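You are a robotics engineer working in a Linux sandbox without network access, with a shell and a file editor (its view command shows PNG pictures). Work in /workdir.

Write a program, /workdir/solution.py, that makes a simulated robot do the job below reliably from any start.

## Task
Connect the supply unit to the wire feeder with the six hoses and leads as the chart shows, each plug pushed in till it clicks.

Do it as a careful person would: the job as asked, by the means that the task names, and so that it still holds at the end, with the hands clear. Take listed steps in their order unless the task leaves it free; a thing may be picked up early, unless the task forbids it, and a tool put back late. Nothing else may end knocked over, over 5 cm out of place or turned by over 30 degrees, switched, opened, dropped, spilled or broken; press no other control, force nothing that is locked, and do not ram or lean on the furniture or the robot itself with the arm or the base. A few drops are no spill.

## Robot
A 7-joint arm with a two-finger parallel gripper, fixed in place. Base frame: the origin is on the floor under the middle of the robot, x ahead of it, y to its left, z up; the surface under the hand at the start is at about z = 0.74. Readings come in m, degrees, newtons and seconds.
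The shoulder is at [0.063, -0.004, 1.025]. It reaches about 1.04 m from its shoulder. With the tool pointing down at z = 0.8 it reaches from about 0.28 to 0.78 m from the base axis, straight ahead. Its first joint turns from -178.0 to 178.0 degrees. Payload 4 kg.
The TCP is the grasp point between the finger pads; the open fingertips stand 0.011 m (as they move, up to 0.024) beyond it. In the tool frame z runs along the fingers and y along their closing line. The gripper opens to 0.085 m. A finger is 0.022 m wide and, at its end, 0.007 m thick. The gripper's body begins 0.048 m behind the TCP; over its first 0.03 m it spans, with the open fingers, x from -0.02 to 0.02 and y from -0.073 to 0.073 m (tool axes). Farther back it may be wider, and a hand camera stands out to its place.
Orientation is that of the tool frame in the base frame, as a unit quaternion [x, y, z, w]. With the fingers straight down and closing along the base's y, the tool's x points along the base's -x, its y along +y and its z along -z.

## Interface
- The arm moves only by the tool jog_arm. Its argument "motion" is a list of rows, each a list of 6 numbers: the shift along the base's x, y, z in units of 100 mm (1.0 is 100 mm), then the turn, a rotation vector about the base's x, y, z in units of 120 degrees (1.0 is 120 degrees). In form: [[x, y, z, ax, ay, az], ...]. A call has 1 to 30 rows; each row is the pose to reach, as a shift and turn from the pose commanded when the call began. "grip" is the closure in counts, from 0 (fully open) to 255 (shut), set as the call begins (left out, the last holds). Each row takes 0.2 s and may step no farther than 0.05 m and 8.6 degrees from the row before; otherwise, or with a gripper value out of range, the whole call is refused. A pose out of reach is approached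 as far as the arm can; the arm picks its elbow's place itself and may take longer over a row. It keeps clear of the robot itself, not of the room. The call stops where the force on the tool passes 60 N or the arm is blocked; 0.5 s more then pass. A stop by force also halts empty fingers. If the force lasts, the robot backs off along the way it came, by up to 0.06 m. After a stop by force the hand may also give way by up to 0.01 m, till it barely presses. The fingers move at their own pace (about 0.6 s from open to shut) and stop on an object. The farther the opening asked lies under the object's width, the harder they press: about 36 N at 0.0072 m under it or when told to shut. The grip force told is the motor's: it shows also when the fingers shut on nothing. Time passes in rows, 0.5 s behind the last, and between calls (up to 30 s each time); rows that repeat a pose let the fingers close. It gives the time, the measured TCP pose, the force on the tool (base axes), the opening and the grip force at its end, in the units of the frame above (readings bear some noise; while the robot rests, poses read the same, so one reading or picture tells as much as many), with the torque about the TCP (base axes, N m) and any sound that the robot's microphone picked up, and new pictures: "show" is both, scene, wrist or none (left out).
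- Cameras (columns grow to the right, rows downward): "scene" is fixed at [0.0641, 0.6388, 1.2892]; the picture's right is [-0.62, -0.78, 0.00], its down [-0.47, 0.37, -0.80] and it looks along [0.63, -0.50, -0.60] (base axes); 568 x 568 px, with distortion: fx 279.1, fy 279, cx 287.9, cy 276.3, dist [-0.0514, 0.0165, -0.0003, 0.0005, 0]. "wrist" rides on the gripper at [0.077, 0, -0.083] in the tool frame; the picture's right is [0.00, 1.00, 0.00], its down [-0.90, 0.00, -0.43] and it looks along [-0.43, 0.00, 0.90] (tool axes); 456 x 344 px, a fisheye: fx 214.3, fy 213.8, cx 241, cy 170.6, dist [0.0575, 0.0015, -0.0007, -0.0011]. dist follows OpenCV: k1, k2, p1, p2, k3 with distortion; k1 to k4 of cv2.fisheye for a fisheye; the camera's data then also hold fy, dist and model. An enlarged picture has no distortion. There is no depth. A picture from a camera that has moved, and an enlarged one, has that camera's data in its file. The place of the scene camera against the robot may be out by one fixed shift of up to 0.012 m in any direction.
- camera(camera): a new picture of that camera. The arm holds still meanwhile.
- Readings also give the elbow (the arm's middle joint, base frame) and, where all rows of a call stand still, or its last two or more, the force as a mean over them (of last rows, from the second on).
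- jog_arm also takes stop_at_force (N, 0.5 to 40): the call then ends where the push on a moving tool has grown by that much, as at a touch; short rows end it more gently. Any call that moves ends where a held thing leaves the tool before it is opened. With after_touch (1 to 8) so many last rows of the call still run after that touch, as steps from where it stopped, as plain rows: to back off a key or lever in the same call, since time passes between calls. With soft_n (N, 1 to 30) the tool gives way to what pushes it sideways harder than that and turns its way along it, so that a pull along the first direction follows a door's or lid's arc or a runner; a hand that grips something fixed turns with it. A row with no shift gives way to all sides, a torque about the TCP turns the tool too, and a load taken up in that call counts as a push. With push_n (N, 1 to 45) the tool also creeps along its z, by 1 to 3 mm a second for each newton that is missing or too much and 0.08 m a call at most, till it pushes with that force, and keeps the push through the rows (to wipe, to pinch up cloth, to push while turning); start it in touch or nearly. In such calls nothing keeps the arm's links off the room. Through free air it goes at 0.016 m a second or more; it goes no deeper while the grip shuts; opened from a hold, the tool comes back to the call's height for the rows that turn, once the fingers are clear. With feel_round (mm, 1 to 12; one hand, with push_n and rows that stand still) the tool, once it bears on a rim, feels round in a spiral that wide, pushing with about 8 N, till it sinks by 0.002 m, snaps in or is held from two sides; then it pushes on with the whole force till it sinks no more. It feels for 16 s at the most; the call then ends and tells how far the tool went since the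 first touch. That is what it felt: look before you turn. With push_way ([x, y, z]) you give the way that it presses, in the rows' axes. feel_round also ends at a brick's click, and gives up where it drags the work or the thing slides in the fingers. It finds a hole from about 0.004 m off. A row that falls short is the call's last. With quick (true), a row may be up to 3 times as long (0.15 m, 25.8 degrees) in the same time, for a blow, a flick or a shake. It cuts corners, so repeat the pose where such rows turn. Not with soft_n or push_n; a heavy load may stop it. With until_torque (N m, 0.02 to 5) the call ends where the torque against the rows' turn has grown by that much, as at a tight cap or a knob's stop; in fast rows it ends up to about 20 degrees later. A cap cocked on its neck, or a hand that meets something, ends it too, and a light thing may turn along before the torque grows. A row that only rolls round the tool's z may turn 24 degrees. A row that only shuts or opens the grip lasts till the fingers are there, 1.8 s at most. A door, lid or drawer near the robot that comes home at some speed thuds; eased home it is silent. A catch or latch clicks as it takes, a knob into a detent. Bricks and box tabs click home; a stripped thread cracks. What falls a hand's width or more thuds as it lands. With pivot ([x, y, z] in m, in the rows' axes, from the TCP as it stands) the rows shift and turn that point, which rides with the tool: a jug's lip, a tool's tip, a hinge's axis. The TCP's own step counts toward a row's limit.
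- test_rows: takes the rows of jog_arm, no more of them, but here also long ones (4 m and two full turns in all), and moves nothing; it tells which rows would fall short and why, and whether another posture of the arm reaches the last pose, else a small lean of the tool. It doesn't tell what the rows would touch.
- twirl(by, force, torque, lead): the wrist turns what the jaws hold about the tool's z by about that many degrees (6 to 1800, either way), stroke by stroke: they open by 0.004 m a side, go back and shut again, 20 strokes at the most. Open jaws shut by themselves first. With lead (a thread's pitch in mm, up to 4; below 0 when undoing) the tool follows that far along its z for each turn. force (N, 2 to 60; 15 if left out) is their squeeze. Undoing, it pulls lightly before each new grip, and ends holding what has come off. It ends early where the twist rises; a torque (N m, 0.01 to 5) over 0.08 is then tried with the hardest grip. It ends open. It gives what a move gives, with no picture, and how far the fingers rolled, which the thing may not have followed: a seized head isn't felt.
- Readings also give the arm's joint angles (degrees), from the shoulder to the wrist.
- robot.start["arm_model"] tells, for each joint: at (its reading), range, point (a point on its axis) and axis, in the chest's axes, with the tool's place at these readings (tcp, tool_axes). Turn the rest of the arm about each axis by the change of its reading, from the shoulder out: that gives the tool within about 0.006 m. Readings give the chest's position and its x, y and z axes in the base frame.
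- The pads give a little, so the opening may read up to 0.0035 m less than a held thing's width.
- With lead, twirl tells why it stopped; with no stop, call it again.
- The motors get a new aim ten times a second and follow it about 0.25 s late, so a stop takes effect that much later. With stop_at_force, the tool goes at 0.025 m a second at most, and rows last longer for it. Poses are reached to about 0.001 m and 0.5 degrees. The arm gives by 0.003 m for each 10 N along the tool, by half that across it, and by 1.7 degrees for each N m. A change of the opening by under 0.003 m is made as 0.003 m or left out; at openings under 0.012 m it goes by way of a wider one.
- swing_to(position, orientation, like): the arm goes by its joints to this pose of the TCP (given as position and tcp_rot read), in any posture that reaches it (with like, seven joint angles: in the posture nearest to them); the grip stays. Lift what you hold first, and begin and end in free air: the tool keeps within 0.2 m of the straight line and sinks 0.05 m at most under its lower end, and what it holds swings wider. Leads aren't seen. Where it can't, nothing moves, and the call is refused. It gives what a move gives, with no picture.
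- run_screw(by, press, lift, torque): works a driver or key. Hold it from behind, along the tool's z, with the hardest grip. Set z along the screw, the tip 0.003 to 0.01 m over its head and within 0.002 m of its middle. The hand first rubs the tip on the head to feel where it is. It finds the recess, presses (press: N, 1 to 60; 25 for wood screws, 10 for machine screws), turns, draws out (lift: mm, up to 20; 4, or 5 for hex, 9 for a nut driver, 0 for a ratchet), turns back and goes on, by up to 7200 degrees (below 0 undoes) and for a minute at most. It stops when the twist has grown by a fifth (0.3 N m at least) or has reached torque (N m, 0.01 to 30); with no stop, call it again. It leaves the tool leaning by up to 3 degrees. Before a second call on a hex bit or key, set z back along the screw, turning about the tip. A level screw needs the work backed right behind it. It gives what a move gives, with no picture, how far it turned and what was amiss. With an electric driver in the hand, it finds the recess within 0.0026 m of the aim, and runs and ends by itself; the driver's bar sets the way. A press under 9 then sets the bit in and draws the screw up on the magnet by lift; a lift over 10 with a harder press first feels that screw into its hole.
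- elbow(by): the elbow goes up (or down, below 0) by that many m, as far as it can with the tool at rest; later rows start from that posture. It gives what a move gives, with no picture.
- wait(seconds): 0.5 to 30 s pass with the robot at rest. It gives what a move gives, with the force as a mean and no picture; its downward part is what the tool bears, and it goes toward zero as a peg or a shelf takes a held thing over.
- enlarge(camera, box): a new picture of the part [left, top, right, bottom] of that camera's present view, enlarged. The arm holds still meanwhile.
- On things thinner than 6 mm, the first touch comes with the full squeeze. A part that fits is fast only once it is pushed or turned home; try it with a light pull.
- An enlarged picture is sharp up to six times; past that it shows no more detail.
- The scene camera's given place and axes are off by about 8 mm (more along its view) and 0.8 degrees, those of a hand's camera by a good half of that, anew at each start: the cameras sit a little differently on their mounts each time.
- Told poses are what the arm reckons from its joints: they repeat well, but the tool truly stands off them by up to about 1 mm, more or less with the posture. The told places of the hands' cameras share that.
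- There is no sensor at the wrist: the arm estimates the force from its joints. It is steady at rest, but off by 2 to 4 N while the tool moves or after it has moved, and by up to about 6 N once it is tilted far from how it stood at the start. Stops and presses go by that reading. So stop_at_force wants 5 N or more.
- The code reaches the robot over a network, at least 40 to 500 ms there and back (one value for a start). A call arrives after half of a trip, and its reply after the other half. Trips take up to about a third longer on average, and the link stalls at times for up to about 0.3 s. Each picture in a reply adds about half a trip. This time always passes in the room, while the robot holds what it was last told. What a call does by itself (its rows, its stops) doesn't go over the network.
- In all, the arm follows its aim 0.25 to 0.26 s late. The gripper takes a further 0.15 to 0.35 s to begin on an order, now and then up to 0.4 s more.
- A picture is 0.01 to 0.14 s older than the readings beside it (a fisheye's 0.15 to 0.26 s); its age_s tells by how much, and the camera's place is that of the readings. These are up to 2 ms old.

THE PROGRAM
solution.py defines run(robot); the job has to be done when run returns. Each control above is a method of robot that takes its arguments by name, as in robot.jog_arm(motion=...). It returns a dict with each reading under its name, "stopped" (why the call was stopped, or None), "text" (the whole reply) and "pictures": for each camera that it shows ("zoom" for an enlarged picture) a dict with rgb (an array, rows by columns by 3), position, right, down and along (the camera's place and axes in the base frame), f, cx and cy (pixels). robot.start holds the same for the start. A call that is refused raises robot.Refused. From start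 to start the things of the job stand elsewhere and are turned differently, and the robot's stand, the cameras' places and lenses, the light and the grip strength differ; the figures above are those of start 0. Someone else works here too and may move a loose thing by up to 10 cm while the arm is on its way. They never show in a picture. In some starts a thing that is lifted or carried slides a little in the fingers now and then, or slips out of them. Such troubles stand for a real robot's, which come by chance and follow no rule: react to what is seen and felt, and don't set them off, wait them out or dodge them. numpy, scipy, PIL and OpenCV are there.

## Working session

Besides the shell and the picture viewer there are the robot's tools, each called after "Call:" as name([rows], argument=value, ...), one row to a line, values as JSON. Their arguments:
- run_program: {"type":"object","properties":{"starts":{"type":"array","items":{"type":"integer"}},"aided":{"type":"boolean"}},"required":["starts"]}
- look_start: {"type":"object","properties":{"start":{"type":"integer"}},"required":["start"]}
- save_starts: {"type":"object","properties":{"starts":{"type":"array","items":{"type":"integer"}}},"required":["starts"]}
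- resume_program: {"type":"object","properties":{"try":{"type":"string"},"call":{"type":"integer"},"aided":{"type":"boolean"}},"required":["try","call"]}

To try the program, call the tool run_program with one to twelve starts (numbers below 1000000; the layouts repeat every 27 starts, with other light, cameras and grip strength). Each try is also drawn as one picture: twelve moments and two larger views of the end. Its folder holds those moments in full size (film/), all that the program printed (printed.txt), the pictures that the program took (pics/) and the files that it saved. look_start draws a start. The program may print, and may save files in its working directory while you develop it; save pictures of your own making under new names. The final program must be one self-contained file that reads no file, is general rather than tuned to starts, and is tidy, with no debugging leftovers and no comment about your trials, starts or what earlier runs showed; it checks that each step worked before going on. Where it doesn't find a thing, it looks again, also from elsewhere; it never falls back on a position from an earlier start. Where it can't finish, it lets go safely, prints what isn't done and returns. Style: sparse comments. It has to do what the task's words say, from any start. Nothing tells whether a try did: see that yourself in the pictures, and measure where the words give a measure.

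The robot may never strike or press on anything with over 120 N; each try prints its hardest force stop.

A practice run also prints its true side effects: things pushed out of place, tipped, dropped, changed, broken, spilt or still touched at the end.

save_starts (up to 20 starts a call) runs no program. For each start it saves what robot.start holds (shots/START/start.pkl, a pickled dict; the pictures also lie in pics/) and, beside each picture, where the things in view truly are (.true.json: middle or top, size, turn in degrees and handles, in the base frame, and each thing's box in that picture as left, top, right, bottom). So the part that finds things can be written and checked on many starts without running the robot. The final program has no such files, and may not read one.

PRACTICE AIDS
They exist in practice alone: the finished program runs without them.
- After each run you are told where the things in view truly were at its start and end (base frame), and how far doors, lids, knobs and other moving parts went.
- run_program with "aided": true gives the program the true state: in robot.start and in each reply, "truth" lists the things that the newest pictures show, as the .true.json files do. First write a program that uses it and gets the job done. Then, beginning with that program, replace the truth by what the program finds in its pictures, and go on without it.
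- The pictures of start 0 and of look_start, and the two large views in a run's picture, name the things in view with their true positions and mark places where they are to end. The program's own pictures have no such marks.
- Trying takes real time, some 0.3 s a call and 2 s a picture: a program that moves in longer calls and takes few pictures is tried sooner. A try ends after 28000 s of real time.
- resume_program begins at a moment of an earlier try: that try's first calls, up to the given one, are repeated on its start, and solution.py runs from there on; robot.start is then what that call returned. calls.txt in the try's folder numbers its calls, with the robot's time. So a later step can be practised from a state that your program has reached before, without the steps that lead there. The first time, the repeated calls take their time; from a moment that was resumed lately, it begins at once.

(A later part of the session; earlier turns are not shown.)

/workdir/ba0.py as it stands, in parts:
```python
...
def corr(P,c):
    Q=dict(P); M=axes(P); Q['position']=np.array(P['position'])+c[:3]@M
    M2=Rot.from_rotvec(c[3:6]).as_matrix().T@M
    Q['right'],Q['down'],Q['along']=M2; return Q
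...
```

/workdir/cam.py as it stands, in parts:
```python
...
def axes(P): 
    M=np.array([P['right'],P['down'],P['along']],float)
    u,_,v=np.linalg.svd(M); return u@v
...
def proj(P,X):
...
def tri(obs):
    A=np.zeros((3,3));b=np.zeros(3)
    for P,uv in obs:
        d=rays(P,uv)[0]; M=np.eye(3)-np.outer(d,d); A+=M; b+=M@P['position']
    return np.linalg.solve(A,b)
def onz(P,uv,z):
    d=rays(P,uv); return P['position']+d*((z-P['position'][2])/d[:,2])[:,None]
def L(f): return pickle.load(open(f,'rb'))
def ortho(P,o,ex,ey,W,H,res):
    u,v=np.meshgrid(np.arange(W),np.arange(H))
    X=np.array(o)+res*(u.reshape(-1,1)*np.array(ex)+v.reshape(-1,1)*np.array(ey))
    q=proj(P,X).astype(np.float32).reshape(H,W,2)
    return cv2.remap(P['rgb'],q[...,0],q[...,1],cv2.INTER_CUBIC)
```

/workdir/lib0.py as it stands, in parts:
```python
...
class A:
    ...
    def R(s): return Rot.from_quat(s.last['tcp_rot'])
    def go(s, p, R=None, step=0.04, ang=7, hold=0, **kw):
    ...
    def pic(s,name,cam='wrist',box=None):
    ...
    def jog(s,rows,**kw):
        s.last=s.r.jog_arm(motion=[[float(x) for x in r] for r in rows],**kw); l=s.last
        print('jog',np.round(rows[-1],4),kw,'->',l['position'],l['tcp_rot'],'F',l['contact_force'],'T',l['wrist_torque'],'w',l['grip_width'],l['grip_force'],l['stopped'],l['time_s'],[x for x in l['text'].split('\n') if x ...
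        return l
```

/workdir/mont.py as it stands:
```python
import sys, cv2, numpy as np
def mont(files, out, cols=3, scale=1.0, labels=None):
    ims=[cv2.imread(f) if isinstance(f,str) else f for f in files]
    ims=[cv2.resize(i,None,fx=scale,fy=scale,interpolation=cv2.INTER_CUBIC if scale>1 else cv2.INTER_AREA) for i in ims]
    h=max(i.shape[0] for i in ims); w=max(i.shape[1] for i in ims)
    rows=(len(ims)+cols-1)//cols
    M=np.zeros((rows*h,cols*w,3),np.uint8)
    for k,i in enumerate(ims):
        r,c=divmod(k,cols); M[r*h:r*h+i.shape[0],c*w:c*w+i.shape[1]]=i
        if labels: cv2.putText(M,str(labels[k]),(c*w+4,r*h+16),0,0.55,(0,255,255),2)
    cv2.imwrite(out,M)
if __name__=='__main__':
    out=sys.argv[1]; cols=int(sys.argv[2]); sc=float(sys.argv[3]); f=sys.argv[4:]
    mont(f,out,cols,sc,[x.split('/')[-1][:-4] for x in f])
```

View /workdir/v/b.png

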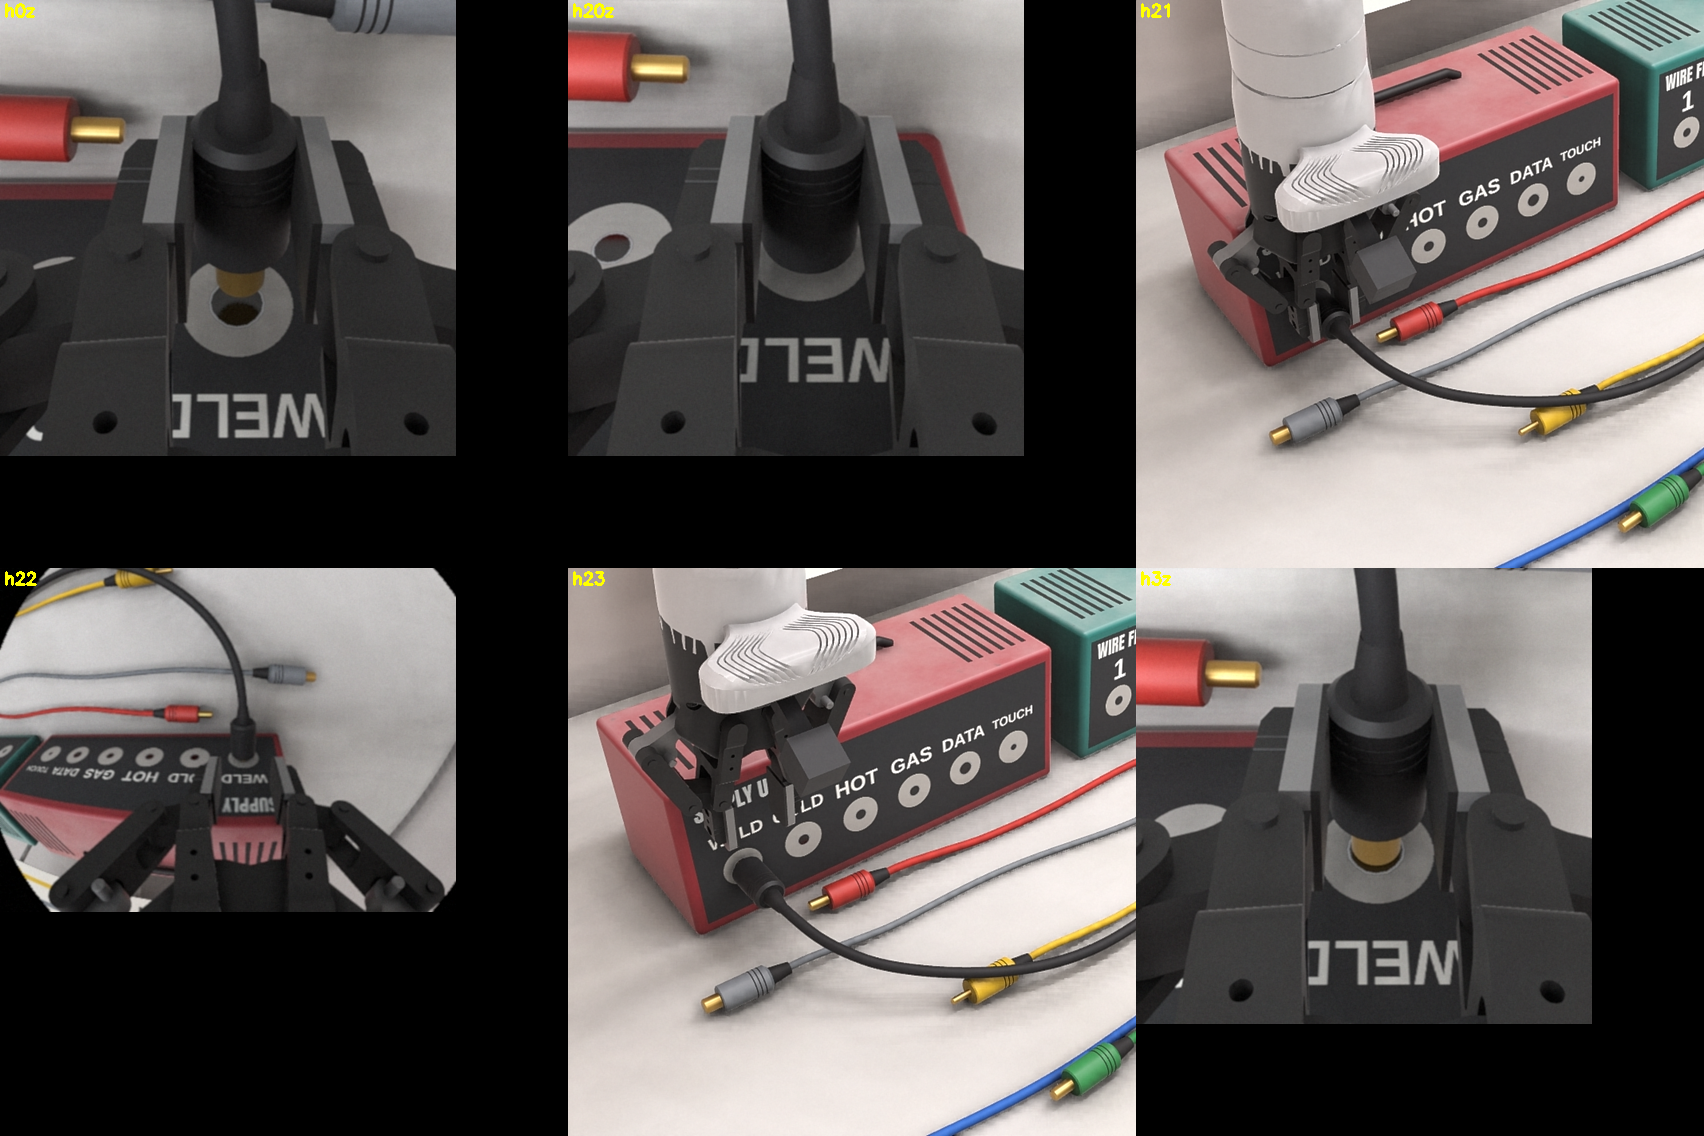

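```bash
cd /workdir; sed -n '1,3p;55,75p' runs/007_start0/calls.txt | tr '\n' ';'
cat lib0.py > solution.py; cat >> solution.py <<'E'
Z=[0]*6
def run(robot):
    a=A(robot)
    for k in range(16):
        a.jog([[0.02,0,0,0,0,0]]*3)
        if a.last['contact_force'][0]<-34: break
    print(a.last)
    a.pic('h20z',box=[171,150,311,290])
    for k in range(14):
        a.jog([[-0.04,0,0,0,0,0]]*3)
        if a.last['contact_force'][0]>8: break
    a.pic('h21z',box=[171,150,311,290])
    a.jog([[0.08,0,0,0,0,0]]*3)
    a.jog([Z],grip=160)
    a.go(a.p+[-0.01,0,0.06]); a.pic('h22'); a.pic('h23','scene',box=[170,220,310,360])
E
```

```text
1 16.8 s swing_to;2 18.6 s jog_arm;3 18.6 s camera;55 68.0 s enlarge;56 68.2 s enlarge;57 69.2 s jog_arm;58 69.3 s enlarge;59 70.5 s jog_arm;60 71.7 s jog_arm;61 72.8 s jog_arm;62 74.0 s jog_arm;63 74.1 s enlarge;64 75.3 s jog_arm;65 76.5 s jog_arm;66 77.7 s jog_arm;67 78.8 s jog_arm;68 80.0 s jog_arm;69 81.2 s jog_arm;70 82.4 s jog_arm;71 83.5 s jog_arm;72 84.7 s jog_arm;73 84.8 s enlarge;74 84.9 s enlarge;75 86.2 s jog_arm;
```

Call:
resume_program(try="runs/007_start0", call=72, aided=true)

```text
start 0: the program ran to its end; ended at 120 s after 33 calls; force stops 0; side effects: none; picture: runs/008_start0/film.png
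truly, at the start (base frame, m): black current lead middle [0.505, 0.15, 0.745]; black plug middle [0.505, 0.449, 0.751], turned 3.0 degrees; black plug middle [0.505, -0.149, 0.751], turned 3.0 degrees; blue coolant hose middle [0.407, 0.274, 0.745]; blue plug middle [0.424, 0.571, 0.749], turned 176.0 degrees; blue plug middle [0.442, -0.018, 0.749], turned 14.0 degrees; red coolant hose middle [0.604, 0.076, 0.744]; red plug middle [0.617, 0.373, 0.749], turned 0.0 degrees; red plug middle [0.59, -0.222, 0.749], turned 0.0 degrees; green gas hose middle [0.393, 0.047, 0.746]; green plug middle [0.388, 0.344, 0.749], turned -109.0 degrees; green plug middle [0.378, -0.25, 0.749], turned -1.0 degrees; grey control lead middle [0.563, 0.177, 0.744]; grey plug middle [0.576, 0.473, 0.749], turned -1.0 degrees; grey plug middle [0.55, -0.12, 0.749], turned -1.0 degrees; yellow sensing lead middle [0.48, 0.049, 0.744]
truly, at the end (base frame, m): black current lead middle [0.492, 0.23, 0.757]; black plug middle [0.628, 0.435, 0.784], turned 42.0 degrees; black plug middle [0.496, -0.06, 0.751], turned -171.0 degrees; blue coolant hose middle [0.407, 0.274, 0.745]; blue plug middle [0.424, 0.571, 0.749], turned 176.0 degrees; blue plug middle [0.442, -0.018, 0.749], turned 14.0 degrees; red coolant hose middle [0.604, 0.076, 0.744]; red plug middle [0.617, 0.373, 0.749], turned 0.0 degrees; red plug middle [0.59, -0.222, 0.749], turned 0.0 degrees; green gas hose middle [0.393, 0.047, 0.746]; green plug middle [0.388, 0.344, 0.749], turned -109.0 degrees; green plug middle [0.378, -0.25, 0.749], turned -1.0 degrees; grey control lead middle [0.563, 0.177, 0.744]; grey plug middle [0.576, 0.473, 0.749], turned -1.0 degrees; grey plug middle [0.55, -0.12, 0.749], turned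 -1.0 degrees; yellow sensing lead middle [0.48, 0.049, 0.744]
T [0.03, 0.69, 0.01] w 0.0217 35.6 None 104.8 ['mean force: [-29.0, -5.11, 6.99]']
jog [-0.04  0.    0.    0.    0.    0.  ] {} -> [0.6221, 0.4357, 0.8004] [0.001, 0.998, -0.005, 0.056] F [-28.5, -6.3, 6.8] T [-0.06, 0.63, -0.02] w 0.0217 36.2 None 106.0 ['mean force: [-28.57, -6.17, 7.08]']
jog [-0.04  0.    0.    0.    0.    0.  ] {} -> [0.6218, 0.4359, 0.8001] [0.002, 0.998, -0.004, 0.059] F [-27.2, -6.4, 5.7] T [-0.26, 0.67, -0.04] w 0.0217 36.2 None 107.2 ['mean force: [-27.2, -6.36, 5.79]']
jog [-0.04  0.    0.    0.    0.    0.  ] {} -> [0.6216, 0.4358, 0.7999] [0.003, 0.998, -0.003, 0.065] F [-25.8, -6.8, 4.5] T [-0.32, 0.79, -0.03] w 0.0217 35.8 None 108.3 ['mean force: [-25.83, -6.64, 4.55]']
jog [-0.04  0.    0.    0.    0.    0.  ] {} -> [0.6215, 0.4358, 0.7997] [0.003, 0.998, -0.001, 0.068] F [-23.6, -7.6, 4.9] T [-0.23, 0.69, 0.01] w 0.0217 36.4 None 109.5 ['mean force: [-23.57, -7.64, 4.82]']
jog [-0.04  0.    0.    0.    0.    0.  ] {} -> [0.6213, 0.4357, 0.7996] [0.003, 0.997, 0.0, 0.071] F [-14.3, -4.2, 1.6] T [-0.13, 0.64, 0.05] w 0.0217 35.9 None 110.7 ['mean force: [-14.26, -4.0, 1.37]']
jog [-0.04  0.    0.    0.    0.    0.  ] {} -> [0.6214, 0.4357, 0.7996] [0.002, 0.997, 0.001, 0.076] F [-6.9, -2.8, 0.1] T [-0.07, 0.58, 0.11] w 0.0217 35.4 None 111.8 ['mean force: [-6.96, -2.96, 0.01]']
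jog [-0.04  0.    0.    0.    0.    0.  ] {} -> [0.6212, 0.4355, 0.7996] [0.002, 0.997, 0.002, 0.079] F [0.5, -0.4, -5.0] T [0.11, 0.46, 0.23] w 0.0217 35.4 None 113.0 ['mean force: [0.35, -0.21, -4.36]']
jog [-0.04  0.    0.    0.    0.    0.  ] {} -> [0.621, 0.4354, 0.7996] [0.001, 0.996, 0.003, 0.084] F [7.7, 2.3, -6.9] T [0.01, 0.49, 0.27] w 0.0217 36.2 None 114.2 ['mean force: [7.55, 2.31, -6.86]']
jog [-0.04  0.    0.    0.    0.    0.  ] {} -> [0.6205, 0.4352, 0.7997] [0.001, 0.996, 0.003, 0.087] F [12.5, 4.5, -6.8] T [-0.08, 0.29, 0.32] w 0.0217 35.6 None 115.4 ['mean force: [12.68, 4.67, -7.08]']
jog [0.08 0.   0.   0.   0.   0.  ] {} -> [0.6205, 0.4353, 0.8] [0.002, 0.997, 0.003, 0.083] F [-0.3, 0.8, -4.2] T [-0.17, 0.27, 0.15] w 0.0217 35.9 None 116.6 ['mean force: [-0.06, 0.78, -4.02]']
jog [0 0 0 0 0 0] {'grip': 160} -> [0.6208, 0.4355, 0.8003] [0.002, 0.997, 0.003, 0.082] F [-1.4, 0.9, 0.6] T [-0.32, 0.03, 0.03] w 0.0319 0.1 None 118.2 ['mean force: [-1.73, 0.53, 0.16]']
go [0.6108 0.4355 0.8603] -> [0.6116, 0.4358, 0.8617] F [-0.2, 0.5, -1.4] T [-0.08, -0.08, -0.08] w 0.0319 0.0 None [56.2, 62.4, 46.2, 47.9, 143.7, -72.5, -24.5] 119.4
```

```bash
cd /workdir; R=runs/008_start0; cut -c35-330 $R/printed.txt | head -17; python3 mont.py v/b.png 4 0.8 $R/h*.png
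```

```text
] {} -> [0.6158, 0.4359, 0.8017] [0.005, 0.997, 0.0, 0.078] F [-15.2, -4.7, 3.3] T [-0.31, 0.18, -0.12] w 0.0217 36.0 None 85.9 ['mean force: [-15.22, -4.67, 3.31]']
] {} -> [0.6198, 0.4358, 0.8016] [0.004, 0.997, 0.0, 0.079] F [-13.6, -4.1, 2.3] T [-0.27, -0.07, -0.04] w 0.0217 35.6 None 87.0 ['mean force: [-13.85, -4.34, 2.24]', 'heard: snap']
] {} -> [0.6198, 0.4358, 0.8017] [0.004, 0.997, 0.0, 0.078] F [-19.2, -6.2, 3.8] T [-0.27, -0.1, -0.07] w 0.0217 35.4 None 88.2 ['mean force: [-19.2, -6.15, 3.9]']
] {} -> [0.6199, 0.4358, 0.8017] [0.004, 0.997, -0.001, 0.078] F [-21.9, -7.3, 4.5] T [-0.3, -0.05, -0.07] w 0.0217 35.6 None 89.4 ['mean force: [-22.08, -7.34, 4.67]']
] {} -> [0.6202, 0.4358, 0.8013] [0.004, 0.997, -0.001, 0.075] F [-24.7, -7.2, 4.7] T [-0.32, -0.05, -0.08] w 0.0217 35.7 None 90.6 ['mean force: [-24.73, -7.2, 4.84]']
] {} -> [0.6206, 0.4359, 0.8011] [0.003, 0.997, -0.002, 0.073] F [-27.3, -9.0, 6.7] T [-0.27, 0.08, -0.07] w 0.0217 36.3 None 91.8 ['mean force: [-27.36, -8.93, 6.58]']
] {} -> [0.6208, 0.4359, 0.801] [0.004, 0.998, -0.002, 0.07] F [-28.4, -9.4, 6.9] T [-0.2, 0.3, -0.05] w 0.0217 36.0 None 92.9 ['mean force: [-28.56, -9.62, 6.93]']
] {} -> [0.621, 0.4359, 0.801] [0.003, 0.998, -0.003, 0.068] F [-28.7, -9.1, 6.6] T [-0.15, 0.32, -0.01] w 0.0217 35.7 None 94.1 ['mean force: [-28.72, -9.12, 6.59]']
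] {} -> [0.6212, 0.436, 0.8009] [0.002, 0.998, -0.004, 0.064] F [-27.7, -8.3, 6.5] T [-0.14, 0.51, -0.02] w 0.0217 35.6 None 95.3 ['mean force: [-27.94, -8.48, 6.63]']
] {} -> [0.6213, 0.436, 0.8009] [0.002, 0.998, -0.004, 0.064] F [-28.1, -8.1, 6.8] T [-0.13, 0.47, 0.0] w 0.0217 35.8 None 96.4 ['mean force: [-28.18, -8.13, 6.73]']
] {} -> [0.6214, 0.436, 0.8009] [0.001, 0.998, -0.004, 0.062] F [-28.9, -6.8, 7.6] T [-0.22, 0.37, -0.04] w 0.0217 35.6 None 97.6 ['mean force: [-28.85, -6.94, 7.66]']
] {} -> [0.6216, 0.436, 0.8009] [0.001, 0.998, -0.005, 0.059] F [-29.1, -6.5, 7.4] T [-0.16, 0.43, -0.04] w 0.0217 36.2 None 98.8 ['mean force: [-29.08, -6.45, 7.3]']
] {} -> [0.6217, 0.436, 0.8009] [0.0, 0.998, -0.005, 0.057] F [-29.2, -6.5, 7.0] T [-0.1, 0.47, 0.01] w 0.0217 35.5 None 100.0 ['mean force: [-29.3, -6.55, 6.91]']
] {} -> [0.6221, 0.4358, 0.8009] [0.0, 0.999, -0.007, 0.053] F [-30.4, -5.5, 5.8] T [-0.1, 0.37, 0.0] w 0.0217 36.0 None 101.1 ['mean force: [-30.38, -5.66, 5.89]']
] {} -> [0.6222, 0.4358, 0.8008] [0.0, 0.999, -0.007, 0.051] F [-30.7, -4.9, 6.1] T [-0.1, 0.37, 0.01] w 0.0217 35.7 None 102.3 ['mean force: [-30.8, -5.05, 6.01]']
] {} -> [0.6224, 0.4358, 0.8008] [-0.001, 0.999, -0.008, 0.048] F [-31.1, -4.8, 6.4] T [0.08, 0.44, 0.04] w 0.0217 36.1 None 103.5 ['mean force: [-31.12, -4.91, 6.59]']
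 103.5\nposition: [0.6224, 0.4358, 0.8008]\ntcp_rot: [-0.001, 0.999, -0.008, 0.048]\ncontact_force: [-31.1, -4.8, 6.4]\nmean force: [-31.12, -4.91, 6.59]\nwrist_torque: [0.08, 0.44, 0.04]\ngrip_width: 0.0217\ngrip_force: 36.1\njoint angles: [51.5, 70.6, 45.6, 38.6, 140.2, -76.7, -25.3]\nelbow: [
```

View /workdir/v/b.png

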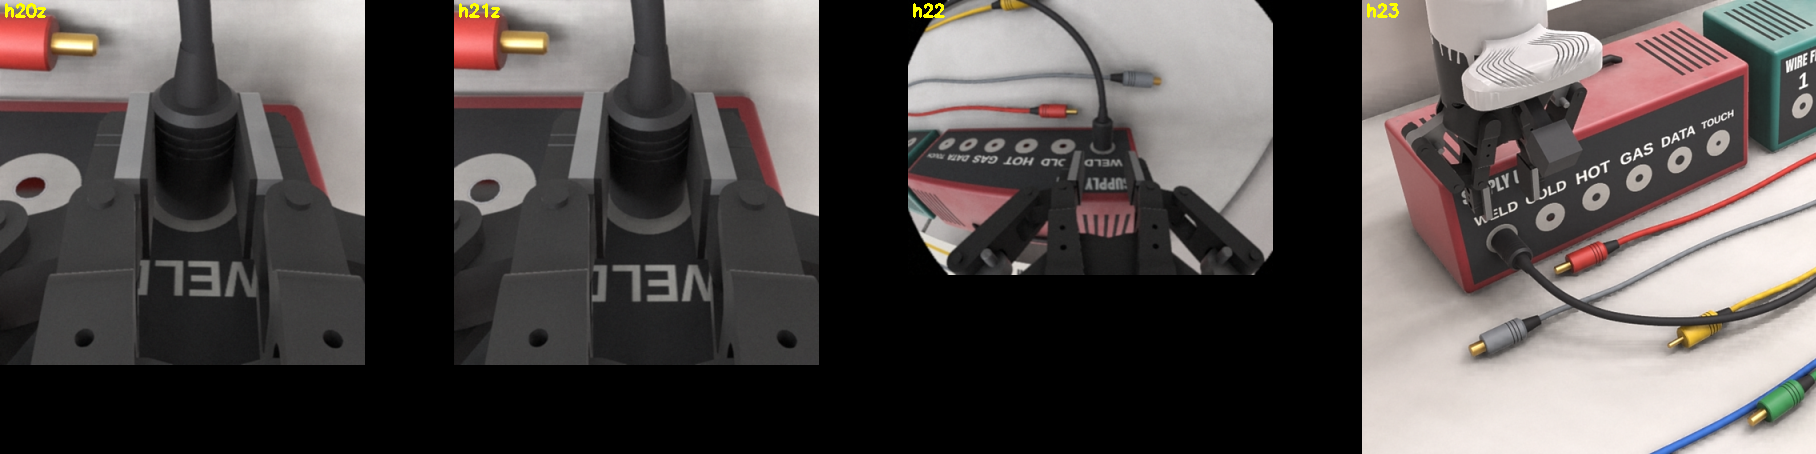

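```bash
cd /workdir
python3 - <<'E'
from ba0 import *
import pickle
x=np.load('x0.npy')
P=corr(L('runs/004_start0/e4z.pkl'),x); S=pickle.load(open('shots/0/start.pkl','rb'))['pictures']['scene']
f=lambda u,v:(u/1.2,(v-1094)/1.2)
print(tri([(P,f(180,1488)),(S,(269,207))]), tri([(P,f(372,1488)),(S,(234,213))]),tri([(P,f(189,1607)),(S,(276,154))]),tri([(P,f(360,1607)),(S,(219,164))]))
for n,uv in [('g0z',None)]:
    pass
# plug profile from the close views
P=corr(L('runs/004_start0/e5z.pkl'),x)
im=ortho(P,[0.46,0.30,0.749],[0,1,0],[1,0,0],1000,900,0.0002)
print(onz(P,[(297,203),(421,206)],0.751))
# table edge
P=corr(pickle.load(open('shots/0/start.pkl','rb'))['pictures']['wrist'],x)
print(onz(P,[(230,56),(436,82),(5,95),(60,72)],0.74))
E
```

```text
[0.94956788 0.01229635 0.86039045] [0.84547397 0.24236442 0.90326005] [0.91288277 0.01686679 1.04796498] [0.90865583 0.24403328 1.04873573]
[[0.50248083 0.42696556 0.751     ]
 [0.50334853 0.48275425 0.751     ]]
[[ 0.26048895  0.2333154   0.74      ]
 [ 0.25707415  0.76932969  0.74      ]
 [ 0.2679355  -0.47141345  0.74      ]
 [ 0.249131   -0.19924803  0.74      ]]
```

```bash
cd /workdir; python3 - <<'E'
from cam import *
from scipy.spatial.transform import Rotation as Rot
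from mont import mont
ims=[]
for s in range(27):
    d=L(f'shots/{s}/start.pkl'); w=d['pictures']['wrist']; R=Rot.from_quat(d['tcp_rot'])
    if s<6: print(s,np.round(R.inv().apply(w['position']-d['position']),4),np.round(R.inv().apply(w['along']),3),w['f'],w['cx'],w['cy'],w['dist'])
    P=d['pictures']['scene']
    g=np.arange(-110,111)*0.01; X,Y=np.meshgrid(g,g,indexing='ij')
    pts=np.c_[X.ravel(),Y.ravel(),np.full(X.size,0.83)]
    q=proj(P,pts); front=((pts-P['position'])@P['along'])/np.linalg.norm(pts-P['position'],axis=1)>0.45
    q[~front]=-9; q=q.astype(np.float32).reshape(221,221,2)
    im=cv2.remap(cv2.GaussianBlur(P['rgb'],(0,0),1.5),q[...,0],q[...,1],cv2.INTER_LINEAR).astype(float)
    px=P['rgb'].reshape(-1,3).astype(float); b=px.sum(1); wh=np.median(px[b>np.median(b)],axis=0)
    l=np.log((im+5)/(wh+5)); r,gg,bb=l[...,0],l[...,1],l[...,2]
    teal=(gg-r>0.15)&(abs(gg-bb)<0.5*(gg-r)); red=(r-gg>0.25)&(bb-gg>-0.05)&(r-bb>0.15)
    k=np.ones((5,5),np.uint8)
    teal=cv2.morphologyEx(teal.astype(np.uint8),cv2.MORPH_OPEN,k); red=cv2.morphologyEx(red.astype(np.uint8),cv2.MORPH_OPEN,k)
    o=im.astype(np.uint8)[...,::-1].copy(); o[teal>0]=(255,255,0); o[red>0]=(0,0,255); ims.append(o[::-1,::-1].copy())
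mont(ims,'v/a.png',7,1,list(range(27)))
E
```

```text
0 [ 0.0773 -0.0004 -0.0823] [-0.431 -0.     0.902] 214.3 241.0 170.6 [ 0.0575  0.0015 -0.0007 -0.0011]
1 [ 0.0775 -0.0005 -0.0823] [-0.43   0.     0.903] 214.3 241.0 170.6 [ 0.0575  0.0015 -0.0007 -0.0011]
2 [ 0.0773 -0.0003 -0.0825] [-0.431 -0.001  0.902] 214.3 241.0 170.6 [ 0.0575  0.0015 -0.0007 -0.0011]
3 [ 0.0764  0.0008 -0.0824] [-0.43  -0.002  0.903] 214.3 241.0 170.6 [ 0.0575  0.0015 -0.0007 -0.0011]
4 [ 0.0763  0.0003 -0.0828] [-0.431  0.001  0.903] 214.3 241.0 170.6 [ 0.0575  0.0015 -0.0007 -0.0011]
5 [ 0.0769  0.0009 -0.0824] [-0.43  -0.001  0.903] 214.3 241.0 170.6 [ 0.0575  0.0015 -0.0007 -0.0011]
```

View /workdir/v/a.png

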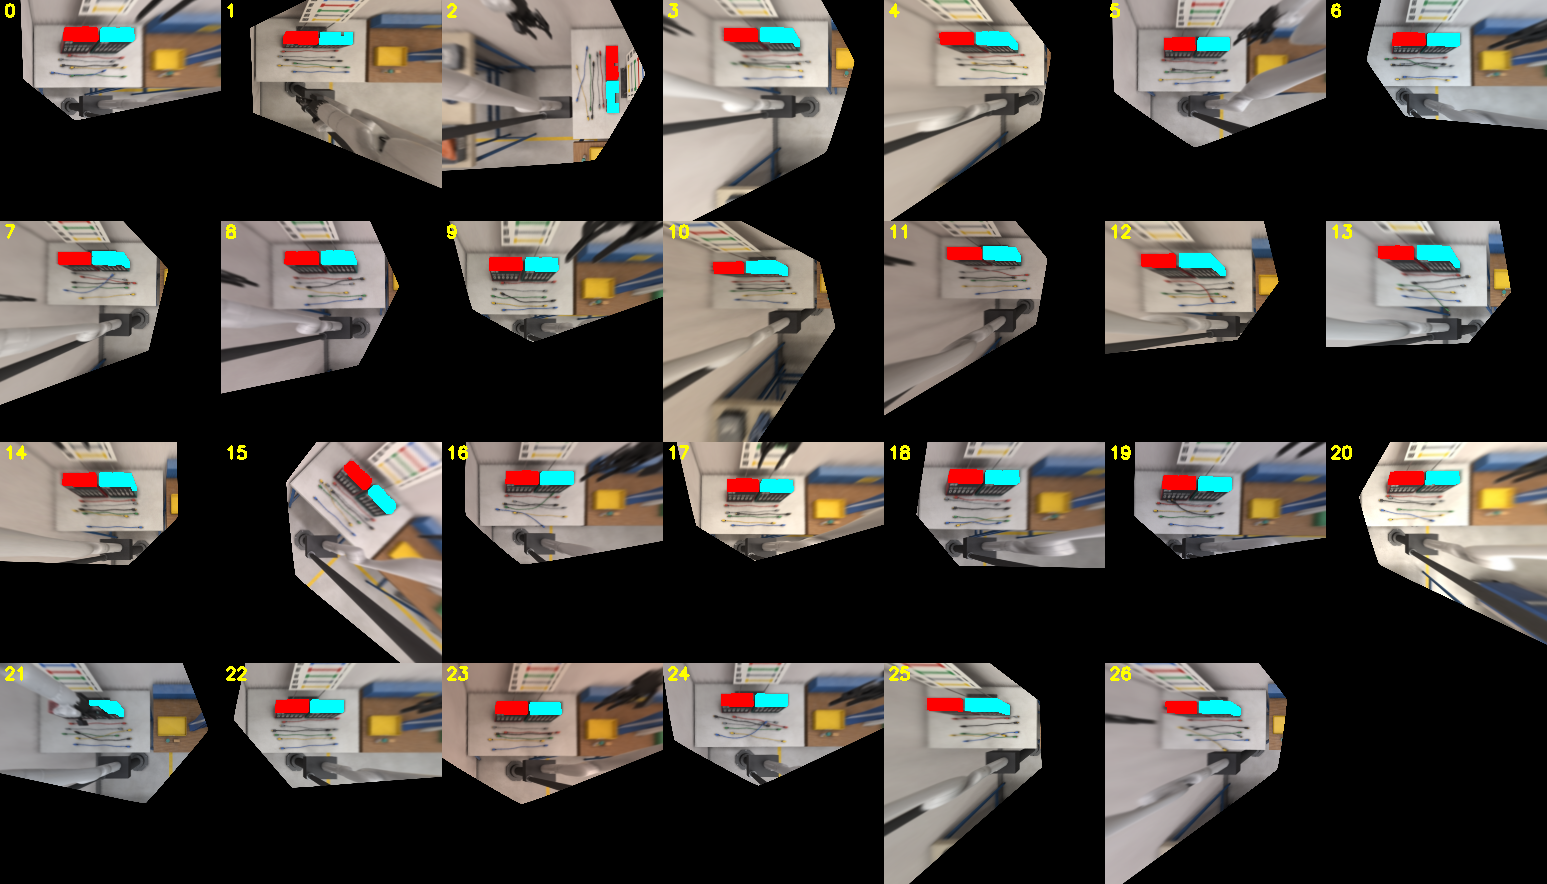

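```bash
cd /workdir; mkdir -p src; cat > src/a_base.py <<'E'
"""Connects the supply unit to the wire feeder with the six leads, as the chart behind them shows.

The wrist camera is calibrated on the sockets and reads the chart. Each plug is then found, taken by
its body, measured in the fingers, lined up with its socket and pushed until it is heard to click.
"""
from dataclasses import dataclass

import cv2
import numpy as np
from scipy import ndimage
from scipy.optimize import least_squares, linear_sum_assignment
from scipy.spatial.transform import Rotation

UP = np.array([0.0, 0.0, 1.0])
DOWN = Rotation.from_quat([0, 1, 0, 0])
TABLE_ABOUT = 0.74
SHOULDER = np.array([0.063, -0.004, 1.025])
WRIST_BEHIND = 0.3095
CAMERA_ON_TOOL = np.array([0.077, 0.0, -0.083])
FULL_OPENING = 0.0852

PITCH = 0.046
RING_RADIUS = 0.014
SOCKET_HEIGHT = 0.045
UNIT_LENGTH, UNIT_DEPTH, UNIT_HEIGHT = 0.31, 0.12, 0.12


class Trouble(Exception):
    """A step did not work."""


def unit(v):
    return v / np.linalg.norm(v, axis=-1, keepdims=True)


def level(heading):
    return np.array([np.cos(np.radians(heading)), np.sin(np.radians(heading)), 0.0])


def heading_of(v):
    return np.degrees(np.arctan2(v[1], v[0]))


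def wrap(angle):
    return (angle + 180.0) % 360.0 - 180.0


def attitude(heading, tilt=0.0, roll=0.0):
    """Fingers down, pointing by tilt toward the heading and by roll to its left; the camera is behind."""
    return Rotation.from_euler("ZXY", [heading, roll, -tilt], degrees=True) * DOWN


def angles_of(rot):
    return (rot * DOWN.inv()).as_euler("ZXY", degrees=True)[[0, 2, 1]] * [1, -1, 1]


def reach_margin(position, rot):
    span = np.linalg.norm(position - rot.apply([0, 0, WRIST_BEHIND]) - SHOULDER)
    return min(span - 0.25, 0.728 - span)


class Picture:
    def __init__(self, data, mount=np.zeros(6)):
        self.data = data
        self.rgb = np.asarray(data["rgb"], np.float32)
        self.focal = np.array([data["f"], data.get("fy") or data["f"]])
        self.centre = np.array([data["cx"], data["cy"]])
        self.model = data.get("model")
        u, _, v = np.linalg.svd(np.array([data["right"], data["down"], data["along"]], float))
        self.told_axes = u @ v
        self.remount(mount)

    def remount(self, mount):
        self.position = np.asarray(self.data["position"]) + mount[:3] @ self.told_axes
        self.axes = Rotation.from_rotvec(mount[3:]).as_matrix().T @ self.told_axes

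    def fisheye_gain(self, angle):
        return np.polyval(np.r_[np.asarray(self.data["dist"])[::-1], 1.0], angle ** 2)

    def project(self, points):
        c = (np.asarray(points) - self.position) @ self.axes.T
        xy, depth = c[..., :2], c[..., 2:]
        off = np.linalg.norm(xy, axis=-1, keepdims=True) + 1e-12
        angle = np.arctan2(off, depth)
        if self.model == "fisheye":
            xy = xy / off * angle * self.fisheye_gain(angle)
        else:
            xy = xy / np.maximum(depth, 1e-6)
            if self.model:
                square = (xy ** 2).sum(-1, keepdims=True)
                xy = xy * (1 + self.data["dist"][0] * square + self.data["dist"][1] * square ** 2)
        return np.where(angle < 1.02, xy * self.focal + self.centre, -100.0)

    def rays(self, pixels):
        xy = (np.asarray(pixels, float) - self.centre) / self.focal
        off = np.linalg.norm(xy, axis=-1, keepdims=True) + 1e-12
        angle = np.arctan(off)
        if self.model == "fisheye":
            for _ in range(8):
                angle = off / self.fisheye_gain(angle)
        return np.concatenate([xy / off * np.sin(angle), np.cos(angle)], -1) @ self.axes

    def on_plane(self, pixels, point, normal=UP):
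        rays = self.rays(pixels)
        return self.position + rays * ((point - self.position) @ normal / (rays @ normal))[..., None]

    def sees(self, points):
        pixels = self.project(points)
        return ((pixels >= 0) & (pixels <= np.array(self.rgb.shape[1::-1]) - 1)).all(-1)

    def sample(self, points, image=None):
        """Colours at a two-dimensional array of points; zero outside the picture."""
        return lookup(self.rgb if image is None else image, self.project(points))


def lookup(image, pixels):
    pixels = pixels.astype(np.float32)
    return cv2.remap(image, pixels[..., 0], pixels[..., 1], cv2.INTER_LINEAR)


def grid(origin, down, right, rows, columns):
    return origin + np.asarray(rows)[:, None, None] * down + np.asarray(columns)[None, :, None] * right


def blobs(mask, least=1):
    """The connected parts of a mask as arrays of (column, row), largest first."""
    labels, _ = ndimage.label(mask, np.ones((3, 3)))
    found = [np.argwhere(labels[box] == k + 1)[:, ::-1] + [box[1].start, box[0].start]
             for k, box in enumerate(ndimage.find_objects(labels))]
    return sorted((b for b in found if len(b) >= least), key=len, reverse=True)


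def balanced(rgb):
    """Colours relative to the bright, plain surfaces that fill most of a picture."""
    pixels = rgb.reshape(-1, 3)[::7]
    light = pixels.sum(1)
    low, high = np.percentile(light, [65, 92])
    return (rgb + 3) / (np.median(pixels[(light >= low) & (light <= high)], axis=0) + 3)


class Arm:
    def __init__(self, robot):
        self.robot = robot
        self.mount = np.zeros(6)
        self.forward = 0.0
        self.clicks = 0
        self.reply = robot.start
        self.resync()

    position = property(lambda self: np.array(self.reply["position"], float))
    rot = property(lambda self: Rotation.from_quat(self.reply["tcp_rot"]))
    force = property(lambda self: np.array(self.reply["contact_force"], float))
    opening = property(lambda self: self.reply["grip_width"])

    def resync(self):
        self.aim, self.aim_rot = self.position, self.rot

    def jog(self, poses, **options):
        rows = [np.r_[(p - self.aim) * 10, (r * self.aim_rot.inv()).as_rotvec(degrees=True) / 120].tolist()
                for p, r in poses]
        self.reply = self.robot.jog_arm(motion=rows, **options)
        self.aim, self.aim_rot = poses[-1]
        heard = [line for line in self.reply["text"].splitlines() if line.startswith("heard")]
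        self.clicks += any("snap" in line or "click" in line for line in heard)
        if self.reply["stopped"] or "out of reach" in self.reply["text"]:
            self.resync()
            return False
        return True

    def angles(self, rot):
        """Headings are counted so that the hand never turns through the way back to the robot."""
        angles = angles_of(rot)
        angles[0] = self.forward + wrap(angles[0] - self.forward)
        return angles

    def travel(self, stops, step=0.045, settle=1, **options):
        """Goes through a list of (position, rotation); tells whether it got there."""
        poses, here, turned = [], self.aim, self.angles(self.aim_rot)
        for position, rot in stops:
            angles = self.angles(rot)
            count = int(max(np.linalg.norm(position - here) / step, np.linalg.norm(angles - turned) / 7.0)) + 1
            poses += [(here + (position - here) * t, attitude(*(turned + (angles - turned) * t)))
                      for t in np.arange(1, count + 1) / count]
            here, turned = position, angles
        for first in range(0, len(poses), 22):
            part = poses[first:first + 22]
            if not self.jog(part + part[-1:] * (settle if first + 22 >= len(poses) else 0), **options):
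                return False
        return True

    def move(self, position, rot=None, **options):
        return self.travel([(np.asarray(position, float), self.aim_rot if rot is None else rot)], **options)

    def shift(self, by, **options):
        return self.move(self.aim + by, **options)

    def grip(self, opening):
        self.jog([(self.aim, self.aim_rot)], grip=grip_counts(opening))

    def turn_wrist_over(self, position, rot):
        """With the sixth joint bent backward the last joint is in mid range when the camera faces ahead."""
        for bend in (150.0, -150.0):
            like = [heading_of(position - SHOULDER) + bend / 6, 20.0, bend / 5, 85.0, bend, -75.0, 0.0]
            try:
                self.reply = self.robot.swing_to(position=position.tolist(), orientation=rot.as_quat().tolist(),
                                                 like=[float(a) for a in like])
            except self.robot.Refused:
                continue
            self.resync()
            if self.reply["joint angles"][5] < 0:
                return True
        return False

    def picture(self, camera="wrist"):
        data = self.robot.camera(camera=camera)["pictures"][camera]
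        return Picture(data, self.mount) if camera == "wrist" else Picture(data)

    def wrist_view(self):
        """Where the wrist camera is now, without taking a picture."""
        start = self.robot.start
        data = dict(start["pictures"]["wrist"])
        turn = self.rot * Rotation.from_quat(start["tcp_rot"]).inv()
        data.update({name: turn.apply(data[name]) for name in ("right", "down", "along")})
        data["position"] = self.position + turn.apply(np.subtract(data["position"], start["position"]))
        return Picture(data, self.mount)

    def close_up(self, points):
        """An enlarged wrist picture round these points."""
        view = self.wrist_view()
        size = np.array(view.rgb.shape[1::-1])
        pixels = view.project(np.reshape(points, (-1, 3)))
        half = np.clip(np.ptp(pixels, axis=0).max() / 2, 40, size.min() / 2)
        middle = np.clip((pixels.min(0) + pixels.max(0)) / 2, half, size - half)
        box = [int(round(x)) for x in np.r_[middle - half, middle + half]]
        return Picture(self.robot.enlarge(camera="wrist", box=box)["pictures"]["zoom"], self.mount)


def grip_counts(opening):
    return int(np.clip(round(255 * (1 - opening / FULL_OPENING)), 0, 255))


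def camera_at(place, rot):
    """The tool pose that puts the wrist camera at this place."""
    return place - rot.apply(CAMERA_ON_TOOL), rot

E
cat > src/b_units.py <<'E'

# ---------------------------------------------------------------- the two units and their sockets

@dataclass
class Unit:
    middle: np.ndarray  # of the row of sockets
    heading: float  # into the panel

    ahead = property(lambda self: level(self.heading))
    left = property(lambda self: level(self.heading + 90))

    def socket(self, index):
        return self.middle + (2.5 - index) * PITCH * self.left


def painted_boxes(picture):
    """Rough middles of the red and the teal box, or None."""
    steps = np.arange(-115, 116) * 0.01
    points = grid(UP * (TABLE_ABOUT + 0.09), level(0), level(90), steps, steps)
    colours = picture.sample(points, balanced(cv2.GaussianBlur(picture.rgb, (0, 0), 1.5)))
    r, g, b = np.log(colours + 1e-3).transpose(2, 0, 1)
    masks = (r - g > 0.25) & (b - g > -0.05) & (r - b > 0.15), (g - r > 0.15) & (abs(g - b) < 0.5 * (g - r))
    reds, teals = ([(points[p[:, 1], p[:, 0]].mean(0), len(p))
                    for p in blobs(ndimage.binary_opening(mask, np.ones((5, 5))), 150)] for mask in masks)
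    pairs = [(min(n, m), red, teal) for red, n in reds for teal, m in teals
             if 0.28 < np.linalg.norm(red - teal) < 0.5]
    return max(pairs, key=lambda pair: pair[0])[1:] if pairs else None


def find_socket_row(picture, guess):
    """The row of six light rings nearest to a guessed unit, or None."""
    grey = balanced(picture.rgb).mean(2)
    spots = []
    for threshold in (0.36, 0.44, 0.52):
        for pixels in blobs(ndimage.binary_fill_holes((grey > threshold) | (grey.max() < 0)) & False):
            pass
    for threshold in (0.36, 0.44, 0.52):
        for pixels in blobs(grey > threshold, 30):
            if len(pixels) > 1500:
                continue
            hull = cv2.convexHull(pixels.astype(np.int32))[:, 0]
            spot = picture.on_plane(cv2.minAreaRect(hull)[0], guess.middle)
            outline = picture.on_plane(hull, spot, guess.ahead) - spot
            radius = np.linalg.norm(outline, axis=1)
            if (abs(radius.mean() / RING_RADIUS - 0.97) < 0.25 and radius.std() < 0.13 * radius.mean()
                    and np.linalg.norm(spot - guess.middle) < 0.3
                    and all(np.linalg.norm(spot - other) > 0.012 for other in spots)):
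                spots.append(spot)
    spots, rows = np.array(spots), []
    for first in spots:
        for last in spots:
            if abs((first - last) @ guess.left / (5 * PITCH) - 1) < 0.15:
                expected = np.linspace(first, last, 6)
                miss = np.linalg.norm(expected[:, None] - spots, axis=2).min(1)
                if np.sort(miss)[4] < 0.005:
                    rows.append(Unit((first + last) / 2, heading_of(first - last) - 90))
    rows = [row for row in rows if np.linalg.norm(row.middle - guess.middle) < 0.14]
    return min(rows, key=lambda row: np.linalg.norm(row.middle - guess.middle), default=None)


def find_ring(picture, point, panel, search=0.015):
    """The middle of a socket's ring on the panel's plane, or None; part of it may be hidden."""
    grey = picture.rgb.mean(2)
    cell = 0.0005
    inner, extra = 36, int(search / cell)
    steps = np.arange(-inner - extra, inner + extra + 1) * cell
    points = grid(point, UP, panel.left, steps, steps)
    radius = np.hypot(*np.mgrid[-inner:inner + 1, -inner:inner + 1]) * cell
    pattern = ((radius > 0.004) & (radius < RING_RADIUS)).astype(np.float32)
    _, score, _, (column, row) = cv2.minMaxLoc(
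        cv2.matchTemplate(picture.sample(points, grey), pattern, cv2.TM_CCOEFF_NORMED))
    point = points[row + inner, column + inner]
    if score < 0.6 or not picture.sees(point + np.outer([-1, 1], panel.left) * 0.018).all():
        return None
    turn = np.arange(48) * np.pi / 24
    spokes = np.outer(np.cos(turn), panel.left) + np.outer(np.sin(turn), UP)
    radii = np.linspace(0.0104, 0.0176, 37)
    terms = np.c_[np.cos(turn), np.sin(turn), np.ones(48)]
    for _ in range(2):
        profile = picture.sample(point + spokes[:, None] * radii[:, None], grey)
        light, dark = np.median(profile[:, :4]), np.median(profile[:, -4:])
        if light < 1.3 * dark:
            return None
        edge = radii[0] + (np.clip((profile - dark) / (light - dark), 0, 1).sum(1) - 0.5) * (radii[1] - radii[0])
        weight = np.ones(48)
        for _ in range(5):
            fit = np.linalg.lstsq(terms * weight[:, None], edge * weight, rcond=None)[0]
            miss = edge - terms @ fit
            weight = 1 / np.hypot(1, miss / 0.0002)
        point = point + fit[0] * panel.left + fit[1] * UP
    return point if np.percentile(abs(miss), 85) < 0.0005 and abs(fit[2] / RING_RADIUS - 1) < 0.1 else None


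def calibrate(pictures, units, mount):
    """Fits the camera's mount and both units to the rings in all pictures."""
    seen = []
    for picture in pictures:
        picture.remount(mount)
        for which, panel in enumerate(units):
            for index in range(6):
                point = panel.socket(index)
                if unit(point - picture.position) @ panel.ahead > 0.35:
                    ring = find_ring(picture, point, panel)
                    if ring is not None:
                        seen.append((picture, which, index, picture.project(ring)))

    def unpack(x):
        return [Unit(np.r_[x[k:k + 2], x[12]], np.degrees(x[k + 2])) for k in (6, 9)]

    def misses(x):
        panels = unpack(x)
        for picture in pictures:
            picture.remount(x[:6])
        pixels = [picture.project(panels[which].socket(index)) - pixel for picture, which, index, pixel in seen]
        return np.concatenate(pixels + [0.2 * x[:6] / ([0.007] * 3 + [0.008] * 3),
                                        [0.2 * (x[12] - TABLE_ABOUT - SOCKET_HEIGHT) / 0.002],
                                        (x[6:12] - start[6:12]) * 0.1])

    start = np.concatenate([mount] + [np.r_[u.middle[:2], np.radians(u.heading)] for u in units]
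                           + [units[0].middle[2:]])
    fit = least_squares(misses, start, x_scale=0.001, loss="soft_l1", f_scale=0.5)
    error = np.sqrt(np.mean(misses(fit.x) ** 2))
    counts = [sum(which == k for _, which, _, _ in seen) for k in (0, 1)]
    return unpack(fit.x), fit.x[:6], error, min(counts)

E
python3 - <<'E'
import re
s=open('/workdir/src/b_units.py').read()
s=s.replace('''    for threshold in (0.36, 0.44, 0.52):
        for pixels in blobs(ndimage.binary_fill_holes((grey > threshold) | (grey.max() < 0)) & False):
            pass
''','')
open('/workdir/src/b_units.py','w').write(s)
E
cat > src/s_survey.py <<'E'

class Bench:
    """The two units as they stand, with places given to the left of their middle and out from their panels."""

    def __init__(self, units):
        self.units = units
        self.heading = heading_of(units[0].middle - units[1].middle) - 90
        self.ahead, self.left = level(self.heading), level(self.heading + 90)
        self.origin = (units[0].middle + units[1].middle) / 2 - SOCKET_HEIGHT * UP
        self.table = self.origin[2]

    def point(self, left, out, height=0.0):
        return self.origin + left * self.left - out * self.ahead + height * UP

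    def place(self, point):
        return (point - self.origin) @ np.array([self.left, -self.ahead, UP]).T

    def view(self, left, out, height, turn=0.0, tilt=0.0):
        return camera_at(self.point(left, out, height), attitude(self.heading + turn, tilt))


def guess_bench(arm):
    found = painted_boxes(Picture(arm.robot.start["pictures"]["scene"]))
    for heading in (-60, 0, 60, 30, -30, -100, 100):
        if found:
            break
        azimuth = heading_of(arm.position - SHOULDER)
        arm.travel([(SHOULDER + 0.36 * level(a) + 0.13 * UP, attitude(0))
                    for a in np.linspace(azimuth, heading, 4)[1:]])
        found = painted_boxes(arm.picture("scene")) or painted_boxes(arm.picture())
    if not found:
        raise Trouble("the supply unit and the wire feeder were not found")
    heading = heading_of(found[0] - found[1]) - 90
    return Bench([Unit(np.r_[(middle - 0.06 * level(heading))[:2], TABLE_ABOUT + SOCKET_HEIGHT], heading)
                  for middle in found])


def survey(arm):
    """Finds the sockets and calibrates the wrist camera on them."""
    bench = guess_bench(arm)
    arm.forward = bench.heading
    toward = heading_of(bench.origin - SHOULDER)
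    if not any(arm.turn_wrist_over(SHOULDER + out * level(toward) + rise * UP, attitude(bench.heading))
               for out, rise in ((0.36, 0.08), (0.4, 0.14), (0.34, 0.18))):
        print("The wrist could not be turned over; going on as it is.")
    units, pictures = [], []
    for guess in bench.units:
        for aside, out, height in ((0, 0.25, 0.23), (0, 0.32, 0.24), (0.08, 0.28, 0.27), (-0.08, 0.28, 0.27)):
            place = guess.middle + aside * guess.left - out * guess.ahead + (height - SOCKET_HEIGHT) * UP
            arm.move(*camera_at(place, attitude(guess.heading, 33)))
            picture = arm.picture()
            row = find_socket_row(picture, guess)
            if row:
                units.append(row)
                pictures.append(picture)
                break
        else:
            raise Trouble("a row of sockets was not found")
    units, arm.mount, error, count = calibrate(pictures, units, arm.mount)
    views = [(-0.26, 0.17, 0.21, 35, 12), (-0.17, 0.13, 0.21, 0, -6), (-0.02, 0.16, 0.22, -45, 8),
             (0.02, 0.16, 0.22, 45, 8), (0.17, 0.13, 0.21, 0, -6), (0.27, 0.17, 0.21, -35, 14),
             (0.1, 0.22, 0.17, 0, 25), (-0.1, 0.22, 0.17, 0, 25), (0.0, 0.2, 0.24, 0, 10)]
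    for number, view in enumerate(views):
        arm.move(*Bench(units).view(*view), settle=2)
        pictures.append(arm.picture())
        units, arm.mount, error, count = calibrate(pictures, units, arm.mount)
        if number >= 5 and error < 0.4 and count >= 15:
            break
    if error > 0.7 or count < 10:
        raise Trouble("the wrist camera could not be calibrated on the sockets")
    bench = Bench(units)
    arm.forward = bench.heading
    print("calibrated", np.round(arm.mount, 4), round(error, 3), count, units)
    return bench, pictures

E
cat > src/dev_rec.py <<'E'

class _Rec:
    def __init__(self, robot):
        self._r = robot; self.start = robot.start; self.Refused = robot.Refused; self.log = []
    def __getattr__(self, name):
        f = getattr(self._r, name)
        def g(**kw):
            out = f(**kw)
            self.log.append((name, kw, out))
            if out.get("stopped") or "out of reach" in out.get("text", "") or "heard" in out.get("text", ""):
                print("  [%d]" % len(self.log), name, out.get("stopped"), [l for l in out["text"].splitlines() if l.startswith(("heard", "out of"))])
            return out
        return g

_run = run
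def run(robot):
    import pickle, gzip
    r = _Rec(robot)
    try:
        _run(r)
    finally:
        pickle.dump((robot.start, r.log), gzip.open("rec.pkz", "wb", 1))
E
cat > src/t_collect.py <<'E'

def run(robot):
    import pickle
    arm = Arm(robot)
    bench, pictures = survey(arm)
    out = dict(mount=arm.mount, units=[(u.middle, u.heading) for u in bench.units], cal=[p.data for p in pictures])
    for name, u in (("L", 0.27), ("R", -0.27)):
        arm.move(*bench.view(u, 0.2, 0.33, 0, -10))
        out[name] = arm.picture().data
        out[name + "z"] = arm.close_up([bench.point(u + a, b) for a in (-0.2, 0.2) for b in (0.02, 0.38)]).data
    arm.move(*bench.view(0, 0.13, 0.45, 0, 42))
    out["chart"] = arm.picture().data
    out["chartz"] = arm.close_up([bench.point(a, -0.24, b) for a in (-0.21, 0.21) for b in (0.13, 0.33)]).data
    print(arm.reply["joint angles"])
    arm.move(*bench.view(0, 0.2, 0.33, 0, -10))
    print(arm.reply["joint angles"])
    pickle.dump(out, open("data.pkl", "wb"))
E
cat src/a_base.py src/b_units.py src/s_survey.py src/t_collect.py src/dev_rec.py > solution.py; python3 -c "import solution"
```

```text
(no output)
```

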